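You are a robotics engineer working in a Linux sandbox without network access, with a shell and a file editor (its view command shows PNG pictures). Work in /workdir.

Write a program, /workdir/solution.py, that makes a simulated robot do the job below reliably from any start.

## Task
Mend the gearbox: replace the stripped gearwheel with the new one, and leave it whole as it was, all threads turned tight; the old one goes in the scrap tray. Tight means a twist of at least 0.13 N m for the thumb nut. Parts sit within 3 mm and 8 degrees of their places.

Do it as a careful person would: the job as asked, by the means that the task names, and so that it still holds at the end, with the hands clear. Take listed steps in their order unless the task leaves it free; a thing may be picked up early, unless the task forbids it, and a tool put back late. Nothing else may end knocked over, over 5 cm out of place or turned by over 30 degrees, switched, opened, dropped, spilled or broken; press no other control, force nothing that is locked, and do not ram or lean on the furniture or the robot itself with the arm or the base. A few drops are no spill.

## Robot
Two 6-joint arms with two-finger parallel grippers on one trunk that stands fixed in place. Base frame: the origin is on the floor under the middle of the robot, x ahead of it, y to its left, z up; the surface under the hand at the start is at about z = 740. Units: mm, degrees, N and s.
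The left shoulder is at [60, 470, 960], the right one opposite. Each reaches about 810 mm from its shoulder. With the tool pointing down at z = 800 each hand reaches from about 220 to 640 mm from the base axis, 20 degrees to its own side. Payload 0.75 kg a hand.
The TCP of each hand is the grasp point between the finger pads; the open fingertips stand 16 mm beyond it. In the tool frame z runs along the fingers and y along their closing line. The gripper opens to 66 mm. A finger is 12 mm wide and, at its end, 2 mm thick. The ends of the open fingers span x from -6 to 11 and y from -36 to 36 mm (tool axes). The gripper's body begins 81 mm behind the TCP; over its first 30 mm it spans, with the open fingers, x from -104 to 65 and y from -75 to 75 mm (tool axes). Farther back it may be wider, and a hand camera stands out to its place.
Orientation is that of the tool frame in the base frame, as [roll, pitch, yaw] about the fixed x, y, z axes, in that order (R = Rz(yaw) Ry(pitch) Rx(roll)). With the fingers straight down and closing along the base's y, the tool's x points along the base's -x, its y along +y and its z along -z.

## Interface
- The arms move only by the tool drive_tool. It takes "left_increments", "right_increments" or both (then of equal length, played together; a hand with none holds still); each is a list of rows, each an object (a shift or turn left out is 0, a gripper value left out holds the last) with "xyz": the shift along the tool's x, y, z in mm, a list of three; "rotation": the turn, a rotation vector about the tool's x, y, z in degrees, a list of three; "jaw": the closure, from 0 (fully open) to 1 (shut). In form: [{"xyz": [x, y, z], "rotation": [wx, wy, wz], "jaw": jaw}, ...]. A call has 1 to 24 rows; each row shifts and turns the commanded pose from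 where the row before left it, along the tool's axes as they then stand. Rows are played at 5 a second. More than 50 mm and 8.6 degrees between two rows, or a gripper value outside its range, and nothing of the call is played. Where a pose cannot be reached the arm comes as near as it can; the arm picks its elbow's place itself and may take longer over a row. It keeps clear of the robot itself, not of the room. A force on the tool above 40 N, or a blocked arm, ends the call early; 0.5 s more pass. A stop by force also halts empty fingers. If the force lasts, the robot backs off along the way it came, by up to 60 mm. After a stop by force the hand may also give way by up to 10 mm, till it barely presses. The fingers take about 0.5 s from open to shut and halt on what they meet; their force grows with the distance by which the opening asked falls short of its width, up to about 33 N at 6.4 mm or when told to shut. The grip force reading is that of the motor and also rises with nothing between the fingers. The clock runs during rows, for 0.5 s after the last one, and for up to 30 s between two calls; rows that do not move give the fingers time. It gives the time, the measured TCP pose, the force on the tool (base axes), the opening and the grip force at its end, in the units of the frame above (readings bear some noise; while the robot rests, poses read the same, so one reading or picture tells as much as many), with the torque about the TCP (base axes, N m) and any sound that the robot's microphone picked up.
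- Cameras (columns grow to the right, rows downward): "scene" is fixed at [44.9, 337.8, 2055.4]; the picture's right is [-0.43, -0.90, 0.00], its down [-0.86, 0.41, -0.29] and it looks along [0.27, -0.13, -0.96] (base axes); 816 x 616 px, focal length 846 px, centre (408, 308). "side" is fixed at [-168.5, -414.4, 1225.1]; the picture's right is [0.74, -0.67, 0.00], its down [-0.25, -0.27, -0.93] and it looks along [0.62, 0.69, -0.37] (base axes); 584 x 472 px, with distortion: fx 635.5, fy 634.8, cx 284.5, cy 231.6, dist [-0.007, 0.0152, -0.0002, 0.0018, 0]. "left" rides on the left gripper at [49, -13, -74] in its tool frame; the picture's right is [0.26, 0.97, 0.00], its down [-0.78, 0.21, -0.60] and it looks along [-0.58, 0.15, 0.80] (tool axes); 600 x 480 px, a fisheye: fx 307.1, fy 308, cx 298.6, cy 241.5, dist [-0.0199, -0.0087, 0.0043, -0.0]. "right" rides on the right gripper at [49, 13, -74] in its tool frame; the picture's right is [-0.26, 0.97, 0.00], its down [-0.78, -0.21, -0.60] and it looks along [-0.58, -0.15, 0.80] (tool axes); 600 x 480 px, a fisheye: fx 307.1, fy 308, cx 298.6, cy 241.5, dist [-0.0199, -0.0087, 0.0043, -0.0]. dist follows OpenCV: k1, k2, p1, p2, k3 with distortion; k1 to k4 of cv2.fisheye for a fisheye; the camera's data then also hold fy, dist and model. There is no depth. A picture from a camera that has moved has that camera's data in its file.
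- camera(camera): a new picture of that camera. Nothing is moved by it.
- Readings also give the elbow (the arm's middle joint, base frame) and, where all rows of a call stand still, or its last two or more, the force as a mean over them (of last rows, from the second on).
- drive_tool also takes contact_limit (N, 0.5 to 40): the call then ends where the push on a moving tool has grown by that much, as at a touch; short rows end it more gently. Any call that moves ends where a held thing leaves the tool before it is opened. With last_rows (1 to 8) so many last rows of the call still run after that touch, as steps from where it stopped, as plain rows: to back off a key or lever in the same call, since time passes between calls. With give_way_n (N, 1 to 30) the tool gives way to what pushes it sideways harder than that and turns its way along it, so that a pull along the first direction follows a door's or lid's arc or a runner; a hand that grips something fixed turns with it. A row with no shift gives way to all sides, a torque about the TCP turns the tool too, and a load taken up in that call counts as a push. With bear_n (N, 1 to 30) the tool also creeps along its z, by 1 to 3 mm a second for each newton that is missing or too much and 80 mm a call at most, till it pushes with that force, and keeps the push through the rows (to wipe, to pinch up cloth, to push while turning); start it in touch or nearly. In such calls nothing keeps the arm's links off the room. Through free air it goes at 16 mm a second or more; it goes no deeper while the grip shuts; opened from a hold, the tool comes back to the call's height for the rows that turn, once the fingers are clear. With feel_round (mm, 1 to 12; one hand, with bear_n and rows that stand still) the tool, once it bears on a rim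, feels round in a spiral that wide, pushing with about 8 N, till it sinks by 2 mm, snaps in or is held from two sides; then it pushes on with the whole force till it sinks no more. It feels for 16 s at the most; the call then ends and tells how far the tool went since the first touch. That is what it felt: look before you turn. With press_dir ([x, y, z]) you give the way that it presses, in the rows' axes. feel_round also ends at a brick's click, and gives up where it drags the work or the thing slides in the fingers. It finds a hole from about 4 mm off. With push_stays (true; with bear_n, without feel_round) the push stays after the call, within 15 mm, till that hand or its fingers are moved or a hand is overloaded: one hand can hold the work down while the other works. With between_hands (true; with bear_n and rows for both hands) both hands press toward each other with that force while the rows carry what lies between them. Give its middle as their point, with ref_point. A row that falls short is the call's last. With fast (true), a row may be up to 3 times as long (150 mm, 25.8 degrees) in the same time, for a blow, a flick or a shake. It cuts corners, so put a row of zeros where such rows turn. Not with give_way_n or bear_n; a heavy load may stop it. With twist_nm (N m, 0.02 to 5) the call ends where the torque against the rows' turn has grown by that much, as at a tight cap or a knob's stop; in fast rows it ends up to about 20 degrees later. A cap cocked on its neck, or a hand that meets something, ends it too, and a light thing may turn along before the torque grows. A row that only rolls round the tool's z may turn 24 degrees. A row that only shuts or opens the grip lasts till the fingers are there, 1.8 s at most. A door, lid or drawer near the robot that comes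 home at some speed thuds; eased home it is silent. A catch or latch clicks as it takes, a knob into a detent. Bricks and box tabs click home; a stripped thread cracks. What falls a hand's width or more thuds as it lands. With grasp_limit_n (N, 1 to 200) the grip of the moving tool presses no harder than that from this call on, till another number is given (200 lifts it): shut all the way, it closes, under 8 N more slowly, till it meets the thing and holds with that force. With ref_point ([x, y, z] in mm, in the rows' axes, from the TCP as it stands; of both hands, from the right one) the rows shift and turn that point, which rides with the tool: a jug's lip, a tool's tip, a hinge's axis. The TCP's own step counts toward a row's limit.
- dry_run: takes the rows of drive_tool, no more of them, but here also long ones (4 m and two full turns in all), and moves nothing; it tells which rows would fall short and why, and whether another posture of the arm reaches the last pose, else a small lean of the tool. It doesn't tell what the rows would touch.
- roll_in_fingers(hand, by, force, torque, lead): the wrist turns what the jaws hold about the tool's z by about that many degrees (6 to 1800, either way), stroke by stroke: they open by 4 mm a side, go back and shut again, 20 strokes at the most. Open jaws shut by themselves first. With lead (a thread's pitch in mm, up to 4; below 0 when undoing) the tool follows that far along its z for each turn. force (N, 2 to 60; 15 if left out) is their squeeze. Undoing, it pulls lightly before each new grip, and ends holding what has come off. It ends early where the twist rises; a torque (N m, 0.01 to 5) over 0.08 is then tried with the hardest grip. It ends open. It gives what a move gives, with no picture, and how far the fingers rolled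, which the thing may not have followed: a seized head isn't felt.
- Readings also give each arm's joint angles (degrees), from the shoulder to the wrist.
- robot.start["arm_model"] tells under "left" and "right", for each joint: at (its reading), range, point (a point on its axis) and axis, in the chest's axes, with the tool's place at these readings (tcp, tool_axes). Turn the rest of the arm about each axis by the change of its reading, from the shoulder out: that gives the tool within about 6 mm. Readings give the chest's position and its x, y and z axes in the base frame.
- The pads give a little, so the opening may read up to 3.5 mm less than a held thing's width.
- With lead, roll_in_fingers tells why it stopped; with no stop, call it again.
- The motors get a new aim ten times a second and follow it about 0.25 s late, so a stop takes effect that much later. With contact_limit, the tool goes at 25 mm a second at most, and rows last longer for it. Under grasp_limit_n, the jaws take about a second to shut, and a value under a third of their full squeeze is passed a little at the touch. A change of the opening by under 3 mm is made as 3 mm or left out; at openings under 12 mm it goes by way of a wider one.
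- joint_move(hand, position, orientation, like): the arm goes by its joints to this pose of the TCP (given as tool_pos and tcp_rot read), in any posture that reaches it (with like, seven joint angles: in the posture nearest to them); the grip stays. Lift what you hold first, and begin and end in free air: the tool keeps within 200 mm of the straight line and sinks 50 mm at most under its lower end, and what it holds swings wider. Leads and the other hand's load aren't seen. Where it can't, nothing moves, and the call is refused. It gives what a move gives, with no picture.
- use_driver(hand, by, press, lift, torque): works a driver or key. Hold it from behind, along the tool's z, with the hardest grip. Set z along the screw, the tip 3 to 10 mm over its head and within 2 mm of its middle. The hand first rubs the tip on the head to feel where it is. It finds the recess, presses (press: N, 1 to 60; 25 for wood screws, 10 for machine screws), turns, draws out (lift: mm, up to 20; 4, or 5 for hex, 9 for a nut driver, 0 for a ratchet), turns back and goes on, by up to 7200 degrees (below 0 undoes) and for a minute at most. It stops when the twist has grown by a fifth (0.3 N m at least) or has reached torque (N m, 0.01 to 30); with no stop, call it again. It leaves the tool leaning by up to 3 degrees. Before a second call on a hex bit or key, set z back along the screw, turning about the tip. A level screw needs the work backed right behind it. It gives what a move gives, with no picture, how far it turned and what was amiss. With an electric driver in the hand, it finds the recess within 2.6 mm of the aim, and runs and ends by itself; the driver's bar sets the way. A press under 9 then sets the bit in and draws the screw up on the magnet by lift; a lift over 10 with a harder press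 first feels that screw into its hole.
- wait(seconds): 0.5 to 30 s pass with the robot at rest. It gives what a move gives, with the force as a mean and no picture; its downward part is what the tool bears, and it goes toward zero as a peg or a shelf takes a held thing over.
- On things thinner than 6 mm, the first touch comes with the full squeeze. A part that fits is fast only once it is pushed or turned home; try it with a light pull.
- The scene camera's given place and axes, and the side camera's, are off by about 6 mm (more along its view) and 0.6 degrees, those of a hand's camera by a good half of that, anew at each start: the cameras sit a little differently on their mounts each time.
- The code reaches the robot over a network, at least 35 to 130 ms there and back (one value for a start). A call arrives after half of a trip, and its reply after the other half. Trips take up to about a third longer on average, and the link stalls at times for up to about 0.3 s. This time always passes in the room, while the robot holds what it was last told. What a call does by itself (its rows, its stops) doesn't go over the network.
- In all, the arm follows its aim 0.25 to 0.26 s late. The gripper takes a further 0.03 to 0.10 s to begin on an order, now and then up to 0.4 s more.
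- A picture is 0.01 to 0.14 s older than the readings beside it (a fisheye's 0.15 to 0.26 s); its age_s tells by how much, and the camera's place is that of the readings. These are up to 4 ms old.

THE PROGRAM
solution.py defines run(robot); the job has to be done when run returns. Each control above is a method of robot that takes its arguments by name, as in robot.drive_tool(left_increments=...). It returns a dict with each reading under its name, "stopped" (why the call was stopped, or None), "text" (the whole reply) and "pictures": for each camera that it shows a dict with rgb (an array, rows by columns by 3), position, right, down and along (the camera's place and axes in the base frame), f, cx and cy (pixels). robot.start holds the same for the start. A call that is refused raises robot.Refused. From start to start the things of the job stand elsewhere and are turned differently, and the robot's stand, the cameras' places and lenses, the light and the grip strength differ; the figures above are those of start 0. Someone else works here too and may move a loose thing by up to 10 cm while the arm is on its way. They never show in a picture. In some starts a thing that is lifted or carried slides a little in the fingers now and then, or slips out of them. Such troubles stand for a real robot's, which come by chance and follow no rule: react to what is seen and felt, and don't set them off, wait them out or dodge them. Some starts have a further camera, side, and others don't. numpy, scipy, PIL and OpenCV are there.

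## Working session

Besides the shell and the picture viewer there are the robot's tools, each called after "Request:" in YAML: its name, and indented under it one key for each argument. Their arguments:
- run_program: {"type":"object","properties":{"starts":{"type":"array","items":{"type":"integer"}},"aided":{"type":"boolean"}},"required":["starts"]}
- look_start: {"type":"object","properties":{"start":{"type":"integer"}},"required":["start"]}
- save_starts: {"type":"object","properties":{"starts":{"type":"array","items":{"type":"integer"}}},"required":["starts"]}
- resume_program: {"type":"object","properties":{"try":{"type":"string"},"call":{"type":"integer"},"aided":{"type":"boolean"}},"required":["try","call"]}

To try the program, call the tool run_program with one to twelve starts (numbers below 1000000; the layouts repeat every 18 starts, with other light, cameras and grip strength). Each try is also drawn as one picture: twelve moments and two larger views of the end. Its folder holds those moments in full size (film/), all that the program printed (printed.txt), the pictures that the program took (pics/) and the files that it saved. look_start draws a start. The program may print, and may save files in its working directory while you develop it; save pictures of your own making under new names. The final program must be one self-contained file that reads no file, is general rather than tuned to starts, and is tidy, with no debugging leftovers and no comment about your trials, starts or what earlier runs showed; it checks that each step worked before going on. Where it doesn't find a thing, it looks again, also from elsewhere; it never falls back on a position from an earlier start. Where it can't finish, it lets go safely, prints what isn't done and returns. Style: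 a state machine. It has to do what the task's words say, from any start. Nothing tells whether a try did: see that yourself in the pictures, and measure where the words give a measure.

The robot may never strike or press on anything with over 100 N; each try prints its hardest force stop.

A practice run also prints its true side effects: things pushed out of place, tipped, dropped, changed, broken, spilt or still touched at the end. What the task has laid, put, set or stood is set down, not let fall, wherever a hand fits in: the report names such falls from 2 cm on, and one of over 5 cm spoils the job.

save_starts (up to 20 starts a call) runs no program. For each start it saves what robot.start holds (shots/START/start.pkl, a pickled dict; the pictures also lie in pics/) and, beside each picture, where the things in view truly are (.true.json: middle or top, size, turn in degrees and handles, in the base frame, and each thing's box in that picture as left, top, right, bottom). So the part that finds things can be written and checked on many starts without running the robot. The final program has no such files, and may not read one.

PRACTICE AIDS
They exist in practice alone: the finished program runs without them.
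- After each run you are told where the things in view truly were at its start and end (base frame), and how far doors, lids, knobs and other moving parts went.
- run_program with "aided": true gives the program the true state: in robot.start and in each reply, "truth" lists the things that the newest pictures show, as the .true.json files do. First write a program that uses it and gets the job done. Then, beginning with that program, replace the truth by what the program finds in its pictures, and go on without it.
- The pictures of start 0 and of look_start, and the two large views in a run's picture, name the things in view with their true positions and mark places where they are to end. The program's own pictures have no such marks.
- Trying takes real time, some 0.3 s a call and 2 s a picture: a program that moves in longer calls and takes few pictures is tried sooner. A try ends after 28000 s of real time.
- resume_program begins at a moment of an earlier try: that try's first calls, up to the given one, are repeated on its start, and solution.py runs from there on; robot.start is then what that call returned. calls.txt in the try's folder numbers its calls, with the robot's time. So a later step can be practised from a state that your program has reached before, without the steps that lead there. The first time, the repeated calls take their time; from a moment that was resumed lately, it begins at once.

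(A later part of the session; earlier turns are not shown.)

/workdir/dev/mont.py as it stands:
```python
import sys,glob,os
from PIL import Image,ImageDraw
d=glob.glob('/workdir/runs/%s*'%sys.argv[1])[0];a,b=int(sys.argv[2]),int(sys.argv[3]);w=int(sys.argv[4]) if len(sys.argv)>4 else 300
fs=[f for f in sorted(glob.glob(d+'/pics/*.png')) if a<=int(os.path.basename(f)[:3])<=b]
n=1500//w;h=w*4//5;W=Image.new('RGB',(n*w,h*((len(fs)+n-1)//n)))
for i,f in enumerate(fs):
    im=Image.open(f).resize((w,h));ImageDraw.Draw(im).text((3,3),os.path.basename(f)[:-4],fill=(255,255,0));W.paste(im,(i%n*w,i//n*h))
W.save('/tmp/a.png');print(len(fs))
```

Request:
run_program:
  starts: [0,1,2,3,4,5,6,7,8,9,10,11]
  aided: true

```text
start 0: the program ran to its end; ended at 1029 s after 622 calls; force stops 0; side effects: none; picture: runs/063_start0/film.png
truly, at the start (base frame, mm): gearbox bed middle [357.0, 122.0, 799.0], turned -65.0 degrees; idler gear middle [350.0, 137.0, 809.0], turned -65.0 degrees; gearwheel middle [414.0, 327.0, 757.0], turned 135.0 degrees; bearing bar middle [357.0, 122.0, 831.0], turned -65.0 degrees; thumb nut middle [330.0, 178.0, 843.0], turned -65.0 degrees; thumb nut middle [383.0, 66.0, 843.0], turned -65.0 degrees; stripped gearwheel middle [364.0, 106.0, 817.0], turned -65.0 degrees; scrap top [445.0, -42.0, 753.0], turned 149.0 degrees; scrap tray middle [445.0, -42.0, 760.0], turned 149.0 degrees; gearbox work board middle [388.0, 107.0, 744.0], turned -81.0 degrees; blue club t-shirt middle [514.0, -415.0, 775.0], its own corners (two of the hem, then the upper outer ends) [[539.0, -474.0, 741.0], [491.0, -424.0, 741.0], [525.0, -309.0, 741.0], [553.0, -390.0, 741.0]], the middle of its top edge [536.0, -399.0, 817.0], 17%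 lying open
truly, at the end (base frame, mm): gearbox bed middle [356.0, 121.0, 799.0], turned -66.0 degrees; idler gear middle [349.0, 137.0, 809.0], turned -66.0 degrees; gearwheel middle [414.0, 327.0, 757.0], turned 136.0 degrees; bearing bar middle [352.0, 473.0, 745.0], turned 1.0 degrees; thumb nut middle [471.0, 410.0, 747.0], turned -153.0 degrees; thumb nut middle [525.0, 319.0, 747.0], turned -113.0 degrees; stripped gearwheel middle [363.0, 105.0, 817.0], turned -65.0 degrees; scrap top [445.0, -42.0, 753.0], turned 149.0 degrees; blue club t-shirt middle [514.0, -415.0, 775.0], its own corners (two of the hem, then the upper outer ends) [[539.0, -474.0, 741.0], [491.0, -424.0, 741.0], [525.0, -309.0, 741.0], [553.0, -390.0, 741.0]], the middle of its top edge [536.0, -399.0, 817.0], 17% lying open; tape measure middle [700.0, 604.0, 773.0], turned -115.0 degrees; gearbox work board middle [389.0, 107.0, 744.0], turned -81.0 degrees; gearbox leaflet middle [704.0, 207.0, 873.0], turned -97.0 degrees; enamel mug middle [800.0, 514.0, 780.0], turned -40.0 degrees
0 bar [(831.0, 0)] -> [(745.0, 0)] 32 calls 
1 bar [(752.0, 165)] -> [(745.0, 180)] 38 calls 
2 bar [(831.0, 180)] -> [(745.0, 180)] 31 calls 
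3 bar [(855.0, 180)] -> [] 48 calls 
4 bar [(754.0, 180)] -> [(745.0, 180)] 37 calls 
5 bar [(831.0, 180)] -> [(745.0, 180)] 31 calls 
6 bar [(831.0, 180)] -> [(745.0, 180)] 31 calls 
7 bar [(831.0, 180)] -> [(745.0, 180)] 32 calls

start 1: the program ran to its end; ended at 796 s after 485 calls; force stops 0; side effects: none; picture: runs/063_start1/film.png
truly, at the start (base frame, mm): gearbox bed middle [343.0, 23.0, 799.0], turned -62.0 degrees; idler gear middle [335.0, 38.0, 809.0], turned -62.0 degrees; gearwheel middle [495.0, 170.0, 753.0], turned -170.0 degrees; bearing bar middle [343.0, 23.0, 831.0], turned -62.0 degrees; thumb nut middle [314.0, 78.0, 843.0], turned -62.0 degrees; thumb nut middle [372.0, -32.0, 843.0], turned -62.0 degrees; stripped gearwheel middle [351.0, 8.0, 817.0], turned -62.0 degrees; scrap top [419.0, -137.0, 753.0], turned -113.0 degrees; scrap tray middle [419.0, -137.0, 760.0], turned -113.0 degrees; gearbox work board middle [389.0, 4.0, 744.0], turned -78.0 degrees; gearbox leaflet middle [719.0, -9.0, 873.0], turned -91.0 degrees
truly, at the end (base frame, mm): gearbox bed middle [305.0, 398.0, 790.0], turned -129.0 degrees; idler gear middle [316.0, 411.0, 800.0], turned -132.0 degrees; gearwheel middle [494.0, 409.0, 748.0], turned -82.0 degrees; bearing bar middle [380.0, 318.0, 759.0], turned 6.0 degrees; thumb nut middle [307.0, 318.0, 747.0], turned -81.0 degrees; thumb nut middle [451.0, 308.0, 747.0], turned -107.0 degrees; stripped gearwheel middle [295.0, 385.0, 808.0], turned -130.0 degrees; scrap top [419.0, -137.0, 753.0], turned -113.0 degrees; blue club t-shirt middle [514.0, -465.0, 775.0], its own corners (two of the hem, then the upper outer ends) [[538.0, -525.0, 741.0], [491.0, -474.0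, 741.0], [525.0, -359.0, 741.0], [553.0, -440.0, 741.0]], the middle of its top edge [536.0, -449.0, 817.0], 17% lying open; scrap tray middle [419.0, -137.0, 760.0], turned -113.0 degrees
0 bar [(831.0, 0)] -> [(745.0, 0)] 32 calls 
before drop: the bearing bar is not where it was
While taking the bearing bar off: the bearing bar has not come down to the surface.
While taking the bearing bar off: there is no free place for the bearing bar.
While taking the bearing bar off: there is no free place for the bearing bar.
While taking the bearing bar off: there is no free place for the bearing bar.
While taking the bearing bar off: there is no free place for the bearing bar.
While taking the bearing bar off: there is no free place for the bearing bar.
While taking the bearing bar off: there is no free place for the bearing bar.
While taking the bearing bar off: there is no free place for the bearing bar.
While taking the bearing bar off: there is no free place for the bearing bar.
While taking the bearing bar off: there is no free place for the bearing bar.
Not done: taking the bearing bar off; putting the stripped gearwheel in the scrap tray; fitting the new gearwheel; fitting the bearing bar; screwing the thumb nuts tight; checking the mended gearbox; putting the gearbox back.
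2 bar [(846.0, 9)] -> [(759.0, 0)] 198 calls LOST

start 2: the program ran to its end; ended at 977 s after 582 calls; force stops 0; side effects: gb bridge is still touched; picture: runs/063_start2/film.png
truly, at the start (base frame, mm): gearbox bed middle [351.0, 24.0, 799.0], turned -75.0 degrees; idler gear middle [346.0, 41.0, 809.0], turned -75.0 degrees; gearwheel middle [490.0, 141.0, 757.0], turned -158.0 degrees; bearing bar middle [351.0, 24.0, 831.0], turned -75.0 degrees; thumb nut middle [334.0, 84.0, 843.0], turned -75.0 degrees; thumb nut middle [367.0, -35.0, 843.0], turned -75.0 degrees; stripped gearwheel middle [355.0, 8.0, 817.0], turned -75.0 degrees; scrap top [417.0, -156.0, 753.0], turned -91.0 degrees; scrap tray middle [417.0, -156.0, 760.0], turned -91.0 degrees; gearbox work board middle [381.0, 13.0, 744.0], turned -91.0 degrees
truly, at the end (base frame, mm): gearbox bed middle [463.0, 337.0, 790.0], turned 126.0 degrees; idler gear middle [473.0, 323.0, 800.0], turned 126.0 degrees; gearwheel middle [490.0, 142.0, 757.0], turned -157.0 degrees; bearing bar middle [349.0, 72.0, 885.0], turned -77.0 degrees; thumb nut middle [417.0, 305.0, 747.0], turned -94.0 degrees; thumb nut middle [300.0, 315.0, 747.0], turned -74.0 degrees; stripped gearwheel middle [453.0, 351.0, 808.0], turned 126.0 degrees; scrap top [417.0, -156.0, 753.0], turned -91.0 degrees; gearbox work board middle [381.0, 13.0, 744.0], turned -91.0 degrees; scrap tray middle [417.0, -156.0, 760.0], turned -91.0 degrees; blue club t-shirt middle [464.0, -465.0, 775.0], its own corners (two of the hem, then the upper outer ends) [[488.0, -525.0, 741.0], [441.0, -474.0, 741.0], [475.0, -359.0, 741.0], [503.0, -440.0, 741.0]], the middle of its top edge [486.0, -449.0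, 817.0], 17% lying open; gearbox leaflet middle [665.0, 92.0, 873.0], turned -95.0 degrees
0 bar [(831.0, 0)] -> [(745.0, 0)] 31 calls 
1 bar [(831.0, 0)] -> [(745.0, 0)] 31 calls 
2 bar [(831.0, 0)] -> [(745.0, 0)] 32 calls 
3 bar [(845.0, 11)] -> [(745.0, 0)] 37 calls 
4 bar [(831.0, 0)] -> [(745.0, 0)] 31 calls 
5 bar [(831.0, 0)] -> [(745.0, 0)] 31 calls 
6 bar [(845.0, 9)] -> [(813.0, 9)] 40 calls 
before drop: the gearbox is not where it was

start 3: the program ran to its end; ended at 572 s after 369 calls; force stops 1, the hardest at 42 N; side effects: none; picture: runs/063_start3/film.png
truly, at the start (base frame, mm): gearbox bed middle [337.0, 58.0, 799.0], turned -82.0 degrees; idler gear middle [335.0, 75.0, 809.0], turned -82.0 degrees; gearwheel middle [460.0, 145.0, 757.0], turned 149.0 degrees; bearing bar middle [337.0, 58.0, 831.0], turned -82.0 degrees; thumb nut middle [329.0, 120.0, 843.0], turned -82.0 degrees; thumb nut middle [346.0, -3.0, 843.0], turned -82.0 degrees; stripped gearwheel middle [340.0, 42.0, 817.0], turned -82.0 degrees; scrap top [417.0, -159.0, 753.0], turned 156.0 degrees; scrap tray middle [417.0, -159.0, 760.0], turned 156.0 degrees; gearbox work board middle [391.0, -10.0, 744.0], turned -82.0 degrees; gearbox leaflet middle [702.0, 39.0, 873.0], turned -95.0 degrees
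truly, at the end (base frame, mm): gearbox bed middle [327.0, 67.0, 799.0], turned -82.0 degrees; idler gear middle [325.0, 84.0, 809.0], turned -82.0 degrees; gearwheel middle [460.0, 145.0, 757.0], turned 149.0 degrees; bearing bar middle [183.0, 20.0, 745.0], turned -72.0 degrees; thumb nut middle [394.0, 310.0, 747.0], turned -39.0 degrees; thumb nut middle [287.0, 322.0, 747.0], turned -107.0 degrees; stripped gearwheel middle [330.0, 51.0, 817.0], turned -68.0 degrees; scrap top [417.0, -159.0, 753.0], turned 156.0 degrees; blue club t-shirt middle [464.0, -465.0, 775.0], its own corners (two of the hem, then the upper outer ends) [[488.0, -525.0, 741.0], [441.0, -474.0, 741.0], [475.0, -359.0, 741.0], [503.0, -440.0, 741.0]], the middle of its top edge [486.0, -449.0, 817.0], 17% lying open; scrap tray middle [417.0, -159.0, 760.0], turned 156.0 degrees; tape measure middle [650.0, 554.0, 773.0], turned -115.0 degrees
!! 228 stopped in row 10 (left hand): the force on the tool passed its limit at 42 N (the reading []
While taking the bearing bar off: the left arm was stopped: stopped in row 10 (left hand): the force on the tool passed its limit at 42 N (the readings are from after the stop); the commanded pose is now the measured one.
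While taking the bearing bar off: the hand cannot get at the bearing bar.
While taking the bearing bar off: the hand cannot get at the bearing bar.
While taking the bearing bar off: the hand cannot get at the bearing bar.
While taking the bearing bar off: the hand cannot get at the bearing bar.
While taking the bearing bar off: the hand cannot get at the bearing bar.
While taking the bearing bar off: the hand cannot get at the bearing bar.
While taking the bearing bar off: the hand cannot get at the bearing bar.
While taking the bearing bar off: the hand cannot get at the bearing bar.
While taking the bearing bar off: the hand cannot get at the bearing bar.
Not done: taking the bearing bar off; putting the stripped gearwheel in the scrap tray; fitting the new gearwheel; fitting the bearing bar; screwing the thumb nuts tight; checking the mended gearbox; putting the gearbox back.
0 bar [(751.0, 90)] -> [(745.0, 180)] 169 calls LOST

start 4: the program ran to its end; ended at 695 s after 419 calls; force stops 0; side effects: gb bridge is still touched; picture: runs/063_start4/film.png
truly, at the start (base frame, mm): gearbox bed middle [390.0, 69.0, 799.0], turned -71.0 degrees; idler gear middle [385.0, 85.0, 809.0], turned -71.0 degrees; gearwheel middle [512.0, 254.0, 757.0], turned -129.0 degrees; bearing bar middle [390.0, 69.0, 831.0], turned -71.0 degrees; thumb nut middle [371.0, 128.0, 843.0], turned -71.0 degrees; thumb nut middle [410.0, 10.0, 843.0], turned -71.0 degrees; stripped gearwheel middle [396.0, 53.0, 817.0], turned -71.0 degrees; scrap top [479.0, -106.0, 753.0], turned -83.0 degrees; scrap tray middle [479.0, -106.0, 760.0], turned -83.0 degrees; gearbox work board middle [419.0, 56.0, 744.0], turned -83.0 degrees
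truly, at the end (base frame, mm): gearbox bed middle [489.0, 256.0, 798.0], turned -140.0 degrees; idler gear middle [502.0, 267.0, 808.0], turned -141.0 degrees; gearwheel middle [581.0, 318.0, 748.0], turned -99.0 degrees; bearing bar middle [390.0, 107.0, 882.0], turned -73.0 degrees; thumb nut middle [317.0, 336.0, 747.0], turned -104.0 degrees; thumb nut middle [444.0, 350.0, 747.0], turned -118.0 degrees; stripped gearwheel middle [477.0, 245.0, 816.0], turned -140.0 degrees; scrap top [481.0, -106.0, 753.0], turned -83.0 degrees; gearbox work board middle [421.0, 55.0, 744.0], turned -83.0 degrees; scrap tray middle [481.0, -106.0, 760.0], turned -83.0 degrees; blue club t-shirt middle [564.0, -465.0, 775.0], its own corners (two of the hem, then the upper outer ends) [[588.0, -525.0, 741.0], [541.0, -474.0, 741.0], [575.0, -359.0, 741.0], [603.0, -440.0, 741.0]], the middle of its top edge [586.0, -449.0, 817.0], 17% lying open; gearbox leaflet middle [769.0, 40.0, 873.0], turned -72.0 degrees
0 bar [(745.0, 180)] -> [] 47 calls 
1 bar [(831.0, 180)] -> [(745.0, 180)] 34 calls 
While taking the bearing bar off: the bearing bar has not come down to the surface.
2 bar [(846.0, 171)] -> [(745.0, 180)] 52 calls 
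before drop: the gearbox is not where it was
before drop: the gearbox is not where it was
before drop: the gearbox is not where it was
before drop: the gearbox is not where it was
before drop: the gearbox is not where it was

start 5: the program ran to its end; ended at 974 s after 560 calls; force stops 0; side effects: none; picture: runs/063_start5/film.png
truly, at the start (base frame, mm): gearbox bed middle [422.0, 58.0, 799.0], turned -128.0 degrees; idler gear middle [433.0, 71.0, 809.0], turned -128.0 degrees; gearwheel middle [489.0, 256.0, 757.0], turned -156.0 degrees; bearing bar middle [422.0, 58.0, 831.0], turned -128.0 degrees; thumb nut middle [460.0, 107.0, 843.0], turned -128.0 degrees; thumb nut middle [385.0, 9.0, 843.0], turned -128.0 degrees; stripped gearwheel middle [412.0, 44.0, 817.0], turned -128.0 degrees; scrap top [472.0, -118.0, 753.0], turned -108.0 degrees; gearbox work board middle [402.0, 26.0, 744.0], turned -90.0 degrees; scrap tray middle [472.0, -118.0, 760.0], turned -108.0 degrees; gearbox leaflet middle [653.0, 168.0, 873.0], turned -90.0 degrees
truly, at the end (base frame, mm): gearbox bed middle [412.0, 68.0, 799.0], turned -128.0 degrees; idler gear middle [422.0, 82.0, 809.0], turned -128.0 degrees; gearwheel middle [489.0, 255.0, 757.0], turned -156.0 degrees; bearing bar middle [527.0, 501.0, 745.0], turned 95.0 degrees; thumb nut middle [487.0, 403.0, 747.0], turned 96.0 degrees; thumb nut middle [473.0, 341.0, 747.0], turned 171.0 degrees; stripped gearwheel middle [402.0, 55.0, 817.0], turned -128.0 degrees; scrap top [472.0, -118.0, 753.0], turned -108.0 degrees; blue club t-shirt middle [464.0, -465.0, 775.0], its own corners (two of the hem, then the upper outer ends) [[489.0, -525.0, 741.0], [441.0, -474.0, 741.0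], [475.0, -359.0, 741.0], [503.0, -440.0, 741.0]], the middle of its top edge [486.0, -449.0, 817.0], 17% lying open; tape measure middle [650.0, 554.0, 773.0], turned -115.0 degrees
0 bar [(831.0, 0)] -> [(745.0, 0)] 32 calls 
1 bar [(831.0, 0)] -> [(745.0, 0)] 31 calls 
2 bar [(831.0, 0)] -> [(745.0, 0)] 31 calls 
While taking the bearing bar off: the bearing bar has not come down to the surface.
While taking the bearing bar off: the bearing bar has not come down to the surface.
While taking the bearing bar off: there is no free place for the bearing bar.
While taking the bearing bar off: there is no free place for the bearing bar.
While taking the bearing bar off: there is no free place for the bearing bar.
While taking the bearing bar off: there is no free place for the bearing bar.
While taking the bearing bar off: there is no free place for the bearing bar.
While taking the bearing bar off: there is no free place for the bearing bar.
While taking the bearing bar off: there is no free place for the bearing bar.
While taking the bearing bar off: there is no free place for the bearing bar.
Not done: taking the bearing bar off; putting the stripped gearwheel in the scrap tray; fitting the new gearwheel; fitting the bearing bar; screwing the thumb nuts tight; checking the mended gearbox; putting the gearbox back.
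3 bar [(851.0, 29)] -> [(745.0, 0)] 203 calls LOST

start 6: the program ran to its end; ended at 597 s after 359 calls; force stops 0; side effects: gb bridge is still touched; picture: runs/063_start6/film.png
truly, at the start (base frame, mm): gearbox bed middle [466.0, 35.0, 799.0], turned -96.0 degrees; idler gear middle [467.0, 52.0, 809.0], turned -96.0 degrees; gearwheel middle [356.0, 112.0, 757.0], turned -20.0 degrees; bearing bar middle [466.0, 35.0, 831.0], turned -96.0 degrees; thumb nut middle [472.0, 97.0, 843.0], turned -96.0 degrees; thumb nut middle [459.0, -26.0, 843.0], turned -96.0 degrees; stripped gearwheel middle [464.0, 18.0, 817.0], turned -96.0 degrees; scrap top [442.0, -119.0, 753.0], turned -114.0 degrees; scrap tray middle [442.0, -119.0, 760.0], turned -114.0 degrees; gearbox work board middle [426.0, 32.0, 744.0], turned -98.0 degrees
truly, at the end (base frame, mm): gearbox bed middle [320.0, 353.0, 794.0], turned 90.0 degrees; idler gear middle [320.0, 336.0, 805.0], turned 89.0 degrees; gearwheel middle [503.0, 430.0, 748.0], turned 41.0 degrees; bearing bar middle [428.0, 65.0, 886.0], turned 51.0 degrees; thumb nut middle [462.0, 318.0, 747.0], turned -154.0 degrees; thumb nut middle [448.0, 493.0, 747.0], turned -92.0 degrees; stripped gearwheel middle [321.0, 371.0, 811.0], turned 75.0 degrees; scrap top [442.0, -119.0, 753.0], turned -114.0 degrees; gearbox work board middle [426.0, 32.0, 744.0], turned -98.0 degrees; scrap tray middle [442.0, -119.0, 760.0], turned -114.0 degrees; blue club t-shirt middle [564.0, -465.0, 775.0], its own corners (two of the hem, then the upper outer ends) [[588.0, -525.0, 741.0], [541.0, -474.0, 741.0], [575.0, -359.0, 741.0], [603.0, -440.0, 741.0]], the middle of its top edge [586.0, -449.0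, 817.0], 17% lying open; gearbox leaflet middle [781.0, 115.0, 873.0], turned -99.0 degrees
While taking the bearing bar off: the bearing bar has not come down to the surface.
0 bar [(845.0, 10)] -> [(745.0, 0)] 79 calls 
before drop: the gearbox is not where it was
before drop: the gearbox is not where it was
before drop: the gearbox is not where it was
before drop: the gearbox is not where it was
before drop: the gearbox is not where it was
before drop: the gearbox is not where it was
before drop: the gearbox is not where it was

start 7: the program ran to its end; ended at 654 s after 388 calls; force stops 0; side effects: none; picture: runs/063_start7/film.png
truly, at the start (base frame, mm): gearbox bed middle [347.0, 99.0, 799.0], turned -55.0 degrees; idler gear middle [337.0, 112.0, 809.0], turned -55.0 degrees; gearwheel middle [501.0, 230.0, 757.0], turned -21.0 degrees; bearing bar middle [347.0, 99.0, 831.0], turned -55.0 degrees; thumb nut middle [311.0, 149.0, 843.0], turned -55.0 degrees; thumb nut middle [383.0, 48.0, 843.0], turned -55.0 degrees; stripped gearwheel middle [357.0, 85.0, 817.0], turned -55.0 degrees; scrap top [341.0, -84.0, 753.0], turned 92.0 degrees; scrap tray middle [341.0, -84.0, 760.0], turned 92.0 degrees; gearbox work board middle [352.0, 70.0, 744.0], turned -101.0 degrees; gearbox leaflet middle [696.0, 15.0, 873.0], turned -96.0 degrees
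truly, at the end (base frame, mm): gearbox bed middle [284.0, 403.0, 790.0], turned 87.0 degrees; idler gear middle [283.0, 386.0, 800.0], turned 84.0 degrees; gearwheel middle [501.0, 229.0, 757.0], turned -21.0 degrees; bearing bar middle [456.0, 499.0, 745.0], turned 6.0 degrees; thumb nut middle [461.0, 343.0, 747.0], turned -119.0 degrees; thumb nut middle [493.0, 402.0, 747.0], turned -123.0 degrees; stripped gearwheel middle [284.0, 420.0, 808.0], turned 73.0 degrees; scrap top [341.0, -84.0, 753.0], turned 92.0 degrees; blue club t-shirt middle [464.0, -465.0, 775.0], its own corners (two of the hem, then the upper outer ends) [[488.0, -525.0, 741.0], [441.0, -474.0, 741.0], [475.0, -359.0, 741.0], [503.0, -440.0, 741.0]], the middle of its top edge [486.0, -449.0, 817.0], 17% lying open; tape measure middle [650.0, 554.0, 773.0], turned -115.0 degrees
While taking the bearing bar off: there is no free place for the bearing bar.
While taking the bearing bar off: there is no free place for the bearing bar.
While taking the bearing bar off: there is no free place for the bearing bar.
While taking the bearing bar off: there is no free place for the bearing bar.
While taking the bearing bar off: there is no free place for the bearing bar.
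While taking the bearing bar off: there is no free place for the bearing bar.
While taking the bearing bar off: there is no free place for the bearing bar.
While taking the bearing bar off: there is no free place for the bearing bar.
While taking the bearing bar off: there is no free place for the bearing bar.
While taking the bearing bar off: there is no free place for the bearing bar.
Not done: taking the bearing bar off; putting the stripped gearwheel in the scrap tray; fitting the new gearwheel; fitting the bearing bar; screwing the thumb nuts tight; checking the mended gearbox; putting the gearbox back.
0 bar [(845.0, 11)] -> [(745.0, 0)] 204 calls LOST

start 8: the program ran to its end; ended at 875 s after 514 calls; force stops 0; side effects: none; picture: runs/063_start8/film.png
truly, at the start (base frame, mm): gearbox bed middle [427.0, 67.0, 799.0], turned -89.0 degrees; idler gear middle [427.0, 84.0, 809.0], turned -89.0 degrees; gearwheel middle [412.0, 219.0, 757.0], turned -49.0 degrees; bearing bar middle [427.0, 67.0, 831.0], turned -89.0 degrees; thumb nut middle [426.0, 129.0, 843.0], turned -89.0 degrees; thumb nut middle [429.0, 5.0, 843.0], turned -89.0 degrees; stripped gearwheel middle [428.0, 50.0, 817.0], turned -89.0 degrees; scrap top [472.0, -93.0, 753.0], turned 166.0 degrees; gearbox work board middle [430.0, 40.0, 744.0], turned -92.0 degrees; scrap tray middle [472.0, -93.0, 760.0], turned 166.0 degrees
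truly, at the end (base frame, mm): gearbox bed middle [320.0, 425.0, 790.0], turned -172.0 degrees; idler gear middle [337.0, 427.0, 800.0], turned -152.0 degrees; gearwheel middle [495.0, 435.0, 748.0], turned -63.0 degrees; bearing bar middle [365.0, 334.0, 745.0], turned -24.0 degrees; thumb nut middle [426.0, 391.0, 747.0], turned 94.0 degrees; thumb nut middle [234.0, 363.0, 747.0], turned -111.0 degrees; stripped gearwheel middle [303.0, 422.0, 808.0], turned -158.0 degrees; scrap top [472.0, -93.0, 753.0], turned 166.0 degrees; blue club t-shirt middle [514.0, -415.0, 775.0], its own corners (two of the hem, then the upper outer ends) [[538.0, -475.0, 741.0], [491.0, -424.0, 741.0], [525.0, -309.0, 741.0], [553.0, -390.0, 741.0]], the middle of its top edge [536.0, -399.0, 817.0], 17% lying open
0 bar [(831.0, 0)] -> [(745.0, 0)] 31 calls 
1 bar [(831.0, 0)] -> [(745.0, 0)] 32 calls 
While taking the bearing bar off: there is no free place for the bearing bar.
While taking the bearing bar off: there is no free place for the bearing bar.
While taking the bearing bar off: there is no free place for the bearing bar.
While taking the bearing bar off: there is no free place for the bearing bar.
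While taking the bearing bar off: there is no free place for the bearing bar.
While taking the bearing bar off: there is no free place for the bearing bar.
While taking the bearing bar off: there is no free place for the bearing bar.
While taking the bearing bar off: there is no free place for the bearing bar.
While taking the bearing bar off: there is no free place for the bearing bar.
While taking the bearing bar off: there is no free place for the bearing bar.
Not done: taking the bearing bar off; putting the stripped gearwheel in the scrap tray; fitting the new gearwheel; fitting the bearing bar; screwing the thumb nuts tight; checking the mended gearbox; putting the gearbox back.
2 bar [(845.0, 11)] -> [(745.0, 0)] 181 calls LOST

start 9: the program ran to its end; ended at 1162 s after 623 calls; force stops 1, the hardest at 48 N; side effects: none; picture: runs/063_start9/film.png
truly, at the start (base frame, mm): gearbox bed middle [402.0, 69.0, 799.0], turned -81.0 degrees; idler gear middle [400.0, 86.0, 809.0], turned -81.0 degrees; gearwheel middle [550.0, 230.0, 757.0], turned 35.0 degrees; bearing bar middle [402.0, 69.0, 831.0], turned -81.0 degrees; thumb nut middle [393.0, 130.0, 843.0], turned -81.0 degrees; thumb nut middle [411.0, 8.0, 843.0], turned -81.0 degrees; stripped gearwheel middle [405.0, 52.0, 817.0], turned -81.0 degrees; scrap top [457.0, -85.0, 753.0], turned -96.0 degrees; scrap tray middle [457.0, -85.0, 760.0], turned -96.0 degrees; gearbox work board middle [434.0, 86.0, 744.0], turned -96.0 degrees; blue club t-shirt middle [514.0, -415.0, 775.0], its own corners (two of the hem, then the upper outer ends) [[538.0, -475.0, 741.0], [491.0, -424.0, 741.0], [525.0, -309.0, 741.0], [553.0, -390.0, 741.0]], the middle of its top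 edge [536.0, -399.0, 817.0], 17% lying open
truly, at the end (base frame, mm): gearbox bed middle [352.0, 415.0, 790.0], turned 161.0 degrees; idler gear middle [368.0, 409.0, 800.0], turned 161.0 degrees; gearwheel middle [550.0, 229.0, 757.0], turned 35.0 degrees; bearing bar middle [284.0, 315.0, 750.0], turned -35.0 degrees; thumb nut middle [498.0, 414.0, 747.0], turned -76.0 degrees; thumb nut middle [501.0, 487.0, 747.0], turned -84.0 degrees; stripped gearwheel middle [336.0, 421.0, 808.0], turned 171.0 degrees; scrap top [457.0, -85.0, 753.0], turned -96.0 degrees; blue club t-shirt middle [514.0, -415.0, 775.0], its own corners (two of the hem, then the upper outer ends) [[538.0, -475.0, 741.0], [491.0, -424.0, 741.0], [525.0, -309.0, 741.0], [553.0, -390.0, 741.0]], the middle of its top edge [536.0, -399.0, 817.0], 17% lying open
While taking the bearing bar off: the left arm does not find the bearing bar within its reach.
While fetching a part with the other arm: the gearbox is not where it was.
!! 293 stopped in row 6 (left hand): the force on the tool passed its limit at 48 N (the readings []
While taking the bearing bar off: the left arm was stopped: stopped in row 6 (left hand): the force on the tool passed its limit at 48 N (the readings are from after the stop); the commanded pose is now the measured one.
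While taking the bearing bar off: the bearing bar sticks to the gearbox.
0 bar [(845.0, 12)] -> [(745.0, 0)] 147 calls 
before drop: the gearbox is not where it was
2 bar [(831.0, 0)] -> [(745.0, 0)] 31 calls 
While taking the bearing bar off: there is no free place for the bearing bar.
While taking the bearing bar off: there is no free place for the bearing bar.
While taking the bearing bar off: there is no free place for the bearing bar.
While taking the bearing bar off: there is no free place for the bearing bar.
While taking the bearing bar off: there is no free place for the bearing bar.
While taking the bearing bar off: there is no free place for the bearing bar.
While taking the bearing bar off: there is no free place for the bearing bar.
While taking the bearing bar off: there is no free place for the bearing bar.
While taking the bearing bar off: there is no free place for the bearing bar.
While taking the bearing bar off: there is no free place for the bearing bar.
Not done: taking the bearing bar off; putting the stripped gearwheel in the scrap tray; fitting the new gearwheel; fitting the bearing bar; screwing the thumb nuts tight; checking the mended gearbox; putting the gearbox back.
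3 bar [(846.0, 9)] -> [(750.0, 4)] 192 calls LOST

start 10: the program ran to its end; ended at 574 s after 330 calls; force stops 0; side effects: gb bridge is still touched; picture: runs/063_start10/film.png
truly, at the start (base frame, mm): gearbox bed middle [412.0, 80.0, 799.0], turned -68.0 degrees; idler gear middle [406.0, 96.0, 809.0], turned -68.0 degrees; gearwheel middle [543.0, 60.0, 757.0], turned -173.0 degrees; bearing bar middle [412.0, 80.0, 831.0], turned -68.0 degrees; thumb nut middle [389.0, 138.0, 843.0], turned -68.0 degrees; thumb nut middle [435.0, 23.0, 843.0], turned -68.0 degrees; stripped gearwheel middle [419.0, 65.0, 817.0], turned -68.0 degrees; scrap top [448.0, -94.0, 753.0], turned 33.0 degrees; scrap tray middle [448.0, -94.0, 760.0], turned 33.0 degrees; gearbox work board middle [431.0, 47.0, 744.0], turned -95.0 degrees; blue club t-shirt middle [514.0, -415.0, 775.0], its own corners (two of the hem, then the upper outer ends) [[538.0, -475.0, 741.0], [491.0, -424.0, 741.0], [525.0, -309.0, 741.0], [553.0, -390.0, 741.0]], the middle of its top edge [536.0, -399.0, 817.0], 17% lying open; gearbox leaflet middle [765.0, 44.0, 873.0], turned -86.0 degrees
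truly, at the end (base frame, mm): gearbox bed middle [461.0, 217.0, 799.0], turned -154.0 degrees; idler gear middle [477.0, 224.0, 809.0], turned -155.0 degrees; gearwheel middle [499.0, 419.0, 748.0], turned -110.0 degrees; bearing bar middle [387.0, 93.0, 876.0], turned -90.0 degrees; thumb nut middle [436.0, 332.0, 747.0], turned -112.0 degrees; thumb nut middle [495.0, 347.0, 747.0], turned -60.0 degrees; stripped gearwheel middle [446.0, 209.0, 817.0], turned -156.0 degrees; scrap top [449.0, -93.0, 753.0], turned 33.0 degrees; gearbox work board middle [432.0, 48.0, 744.0], turned -96.0 degrees; scrap tray middle [449.0, -93.0, 760.0], turned 33.0 degrees; blue club t-shirt middle [514.0, -415.0, 775.0], its own corners (two of the hem, then the upper outer ends) [[538.0, -475.0, 741.0], [491.0, -424.0, 741.0], [525.0, -309.0, 741.0], [553.0, -390.0, 741.0]], the middle of its top edge [536.0, -399.0, 817.0], 17% lying open; gearbox leaflet middle [765.0, 44.0, 873.0], turned -86.0 degrees
0 bar [(846.0, 10)] -> [(745.0, 0)] 49 calls 
before drop: the gearbox is not where it was
before drop: the gearbox is not where it was
before drop: the gearbox is not where it was
before drop: the gearbox is not where it was
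before drop: the gearbox is not where it was
before drop: the gearbox is not where it was
before drop: the gearbox is not where it was

start 11: the program ran to its end; ended at 752 s after 386 calls; force stops 0; side effects: gb bridge is still touched; picture: runs/063_start11/film.png
truly, at the start (base frame, mm): gearbox bed middle [407.0, 74.0, 799.0], turned -104.0 degrees; idler gear middle [411.0, 91.0, 809.0], turned -104.0 degrees; gearwheel middle [510.0, 122.0, 757.0], turned -79.0 degrees; bearing bar middle [406.0, 74.0, 831.0], turned -104.0 degrees; thumb nut middle [422.0, 134.0, 843.0], turned -104.0 degrees; thumb nut middle [391.0, 14.0, 843.0], turned -104.0 degrees; stripped gearwheel middle [402.0, 58.0, 817.0], turned -104.0 degrees; scrap top [459.0, -111.0, 753.0], turned -93.0 degrees; scrap tray middle [459.0, -111.0, 760.0], turned -93.0 degrees; gearbox work board middle [428.0, 59.0, 744.0], turned -93.0 degrees; blue club t-shirt middle [514.0, -415.0, 775.0], its own corners (two of the hem, then the upper outer ends) [[538.0, -475.0, 741.0], [491.0, -424.0, 741.0], [525.0, -309.0, 741.0], [553.0, -390.0, 741.0]], the middle of its top edge [536.0, -399.0, 817.0], 17% lying open
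truly, at the end (base frame, mm): gearbox bed middle [433.0, 373.0, 794.0], turned 103.0 degrees; idler gear middle [437.0, 357.0, 804.0], turned 104.0 degrees; gearwheel middle [563.0, 131.0, 754.0], turned -76.0 degrees; bearing bar middle [408.0, 73.0, 886.0], turned -105.0 degrees; thumb nut middle [487.0, 394.0, 747.0], turned -123.0 degrees; thumb nut middle [519.0, 342.0, 747.0], turned 168.0 degrees; stripped gearwheel middle [429.0, 390.0, 811.0], turned 104.0 degrees; scrap top [460.0, -111.0, 753.0], turned -93.0 degrees; gearbox work board middle [428.0, 59.0, 744.0], turned -93.0 degrees; scrap tray middle [460.0, -111.0, 760.0], turned -93.0 degrees; blue club t-shirt middle [514.0, -415.0, 775.0], its own corners (two of the hem, then the upper outer ends) [[538.0, -475.0, 741.0], [491.0, -424.0, 741.0], [525.0, -309.0, 741.0], [553.0, -390.0, 741.0]], the middle of its top edge [536.0, -399.0, 817.0], 17% lying open; gearbox leaflet middle [763.0, 60.0, 873.0], turned -95.0 degrees
!! 205 stopped in row 9 (left hand): the held thing left the tool; the commanded pose is now the  []
before drop: the left arm was stopped: stopped in row 9 (left hand): the held thing left the tool; the commanded pose is now the measured one
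1 bar [(846.0, 11)] -> [(777.0, 29)] 39 calls 
before drop: the gearbox is not where it was
before drop: the gearbox is not where it was
before drop: the gearbox is not where it was
before drop: the gearbox is not where it was
before drop: the gearbox is not where it was
before drop: the gearbox is not where it was
```

```bash
cd /workdir/runs; for s in 1 2 4 6 7 8 9 10 11; do echo "== $s"; grep -a -E "DROP|LIFTED|grasp bearing|held|RESULT" 063_start$s/log.txt | awk '/DROP/{f=1} f' | grep -a -A5 -E "DROP.*84[56]" | cut -c1-190 | head -14; done
```

```text
== 1
DROP bearing bar [ 2.15  0.02 27.23 -0.    0.    1.64] [([334.0, 63.0, 846.0], 9)]
   grasp bearing bar -58.65 6 [-0.59  0.24  0.53  0.01  0.21  0.08]
   LIFTED bearing bar 14.32 0.33 13.16
   held 0.83 chg [-0.49  0.    0.09 -1.62 -5.21  0.08] at [ 0.35 -0.22 18.21] 21.30
   held 0.32 chg [-4.37  0.83 -2.91 -1.11 -1.51  0.39] at [-4.02  0.62 15.3 ] 21.30
   grasp bearing bar -53.43 0 [ 0.01 -0.67 -0.84 -0.06 -0.19 -0.06]
== 2
DROP bearing bar [-1.41 -0.81 33.74  0.   -0.   -0.75] [([325.0, 64.0, 845.0], 11)]
   grasp bearing bar -72.04 0 [-0.36 -0.39  0.51 -0.08 -0.04  0.02]
   LIFTED bearing bar 35.66 0.78 0.35
   held 0.76 chg [-0.51  0.3   0.23  3.32 -0.05  0.01] at [-51.37   0.9   10.53] 21.60
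   held 0.81 chg [-0.17 -0.32  0.29  3.21 -0.07  0.58] at [-51.54   0.58  10.82] 21.60
RESULT [([380.0, 420.0, 745.0], 0)]
--
DROP bearing bar [-3.1   0.25 30.5  -0.    0.    1.95] [([324.0, 63.0, 845.0], 9)]
   grasp bearing bar -73.69 0 [ 0.58  0.41 -0.64  0.12 -0.03 -0.03]
   LIFTED bearing bar 13.36 0.34 13.25
   held 0.73 chg [-0.27 -0.17  0.22  1.68  0.55  0.48] at [ 1.42  0.   16.58] 21.10
   held 0.35 chg [ 7.    0.43 -1.7  -0.87  6.41 -0.87] at [ 8.42  0.44 14.88] 17.20
RESULT [([379.0, 426.0, 813.0], 9)]
== 4
DROP bearing bar [-2.   -0.23 33.45 -0.    0.    0.56] [([366.0, 96.0, 846.0], 171)]
   grasp bearing bar -72.35 0 [-0.41 -0.23 -1.34  0.   -0.    0.04]
   LIFTED bearing bar 14.51 0.35 13.60
   held 0.79 chg [-0.42 -0.17 -0.58  1.54  0.55 -0.51] at [ 1.15  0.01 15.12] 21.30
   held 0.82 chg [ 0.94 -0.51 -0.54  2.06  3.91  0.39] at [ 2.09 -0.51 14.58] 21.30
   held 0.83 chg [-0.95  0.47  1.37 -0.66 -0.51  0.25] at [ 1.14 -0.04 15.96] 21.30
== 6
DROP bearing bar [ 1.39  1.77 37.76  0.   -0.   -1.17] [([410.0, 78.0, 845.0], 10)]
   grasp bearing bar 47.43 6 [-0.81  0.15 -0.05  0.18  0.29 -0.02]
   LIFTED bearing bar 13.92 0.42 12.79
   held 0.81 chg [-0.79  0.07  0.13 -0.72 -2.6  -0.57] at [-0.52  0.06 17.83] 21.10
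   held 0.23 chg [ 5.09  1.53  4.3   1.67  3.57 -1.69] at [ 4.58  1.6  22.13] 19.90
   grasp bearing bar 348.66 0 [-0.55 -0.02 -0.12  0.06  0.06 -0.03]
== 7
DROP bearing bar [-1.91 -2.01 37.49  0.   -0.   -1.96] [([344.0, 97.0, 845.0], 11)]
   grasp bearing bar -57.61 6 [ 0.82 -0.47 -0.74  0.06 -0.02  0.09]
   LIFTED bearing bar 21.48 0.28 20.06
   held 0.54 chg [-0.87  0.55  1.65  0.76 -3.67 -0.69] at [ 0.76  1.1  18.58] 21.10
   held 0.49 chg [-4.43 -0.07 -6.61 -0.07 -1.07 -0.37] at [-3.67  1.03 11.97] 21.40
RESULT [([456.0, 499.0, 745.0], 0)]
== 8
DROP bearing bar [ 0.49  0.31 28.89  0.    0.    1.43] [([396.0, 87.0, 845.0], 11)]
   grasp bearing bar -108.51 6 [ 0.1  -0.54  0.06  0.05 -0.04  0.03]
   LIFTED bearing bar 12.74 0.35 12.27
   held 0.71 chg [-1.34  0.25  0.73 -4.22 -4.9   0.42] at [-0.01 -0.49 18.37] 21.40
   held 0.37 chg [ 3.92  0.18 -2.47  0.31  2.83 -1.91] at [ 3.91 -0.31 15.9 ] 21.10
RESULT [([365.0, 334.0, 745.0], 0)]
== 9
DROP bearing bar [ 0.63  0.26 33.12  0.    0.    0.58] [([374.0, 89.0, 845.0], 12)]
   grasp bearing bar -92.75 6 [ 0.63 -0.37  0.66 -0.11 -0.28  0.02]
   LIFTED bearing bar 11.47 0.78 12.93
   grasp bearing bar -93.03 0 [ 0.52 -0.74 -0.45  0.1  -0.1   0.27]
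   LIFTED bearing bar 34.69 0.37 -0.03
   held 0.81 chg [-0.29  0.19 -0.14 -0.7  -0.07 -0.17] at [-25.88   0.78  18.96] 22.00
--
DROP bearing bar [-2.04 -0.5  34.65 -0.   -0.   -1.47] [([384.0, 96.0, 846.0], 9)]
   grasp bearing bar -81.80 6 [-0.27 -0.6  -0.12  0.01  0.07 -0.12]
   LIFTED bearing bar 14.53 0.32 15.94
   held 0.75 chg [-0.38  0.02  0.22  0.3  -4.48  0.15] at [ 1.2   0.08 17.6 ] 21.20
   held 0.38 chg [ 0.45 -0.06  0.29 -1.63 -1.12 -0.87] at [ 1.66  0.01 17.89] 21.20
RESULT [([284.0, 315.0, 750.0], 4)]
== 10
DROP bearing bar [ 0.38  0.2  27.07 -0.    0.   -1.17] [([371.0, 92.0, 846.0], 10)]
   grasp bearing bar -90.61 0 [ 0.   -0.15  0.05  0.11  0.11 -0.12]
   LIFTED bearing bar 14.23 0.37 13.62
   held 0.69 chg [-0.27  0.38  1.38 -5.14  1.87  0.76] at [ 1.7  -0.37 18.37] 21.20
   held 0.83 chg [-0.17  0.08 -0.35 -1.51 -0.57  1.07] at [ 1.53 -0.28 18.03] 21.20
RESULT [([377.0, 431.0, 745.0], 0)]
== 11
DROP bearing bar [ 2.99 -1.03 30.93 -0.    0.   -1.7 ] [([385.0, 79.0, 846.0], 11)]
   grasp bearing bar -106.66 0 [ 0.71  0.67 -0.45  0.06 -0.05  0.08]
   LIFTED bearing bar 14.53 0.51 13.85
   held 0.83 chg [-0.36 -0.02 -1.01 -1.89  1.78  0.68] at [ 0.56 -0.26 15.58] 21.00
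   held 0.44 chg [ 3.87  0.06  2.75 -0.38  0.56 -0.17] at [ 4.43 -0.2  18.33] 21.30
RESULT [([342.0, 392.0, 777.0], 29)]
```

```bash
cd /workdir/dev; grep -a "== " ../runs/063_start6/log.txt | head -12; python mont.py 063_start6 196 260 375
```

```text
== GET_READY call 0 clock 0
== SURVEY call 16 clock 17.80
== DRAW_NEAR call 27 clock 35.00
== REMOVE_NUTS call 67 clock 103.10
== REMOVE_BAR call 210 clock 372.40
== D0 call 231 clock 405.80
== RECOVER call 232 clock 405.80
== REMOVE_BAR call 239 clock 414.00
== RECOVER call 267 clock 476.80
== REMOVE_BAR call 273 clock 483.10
12
```

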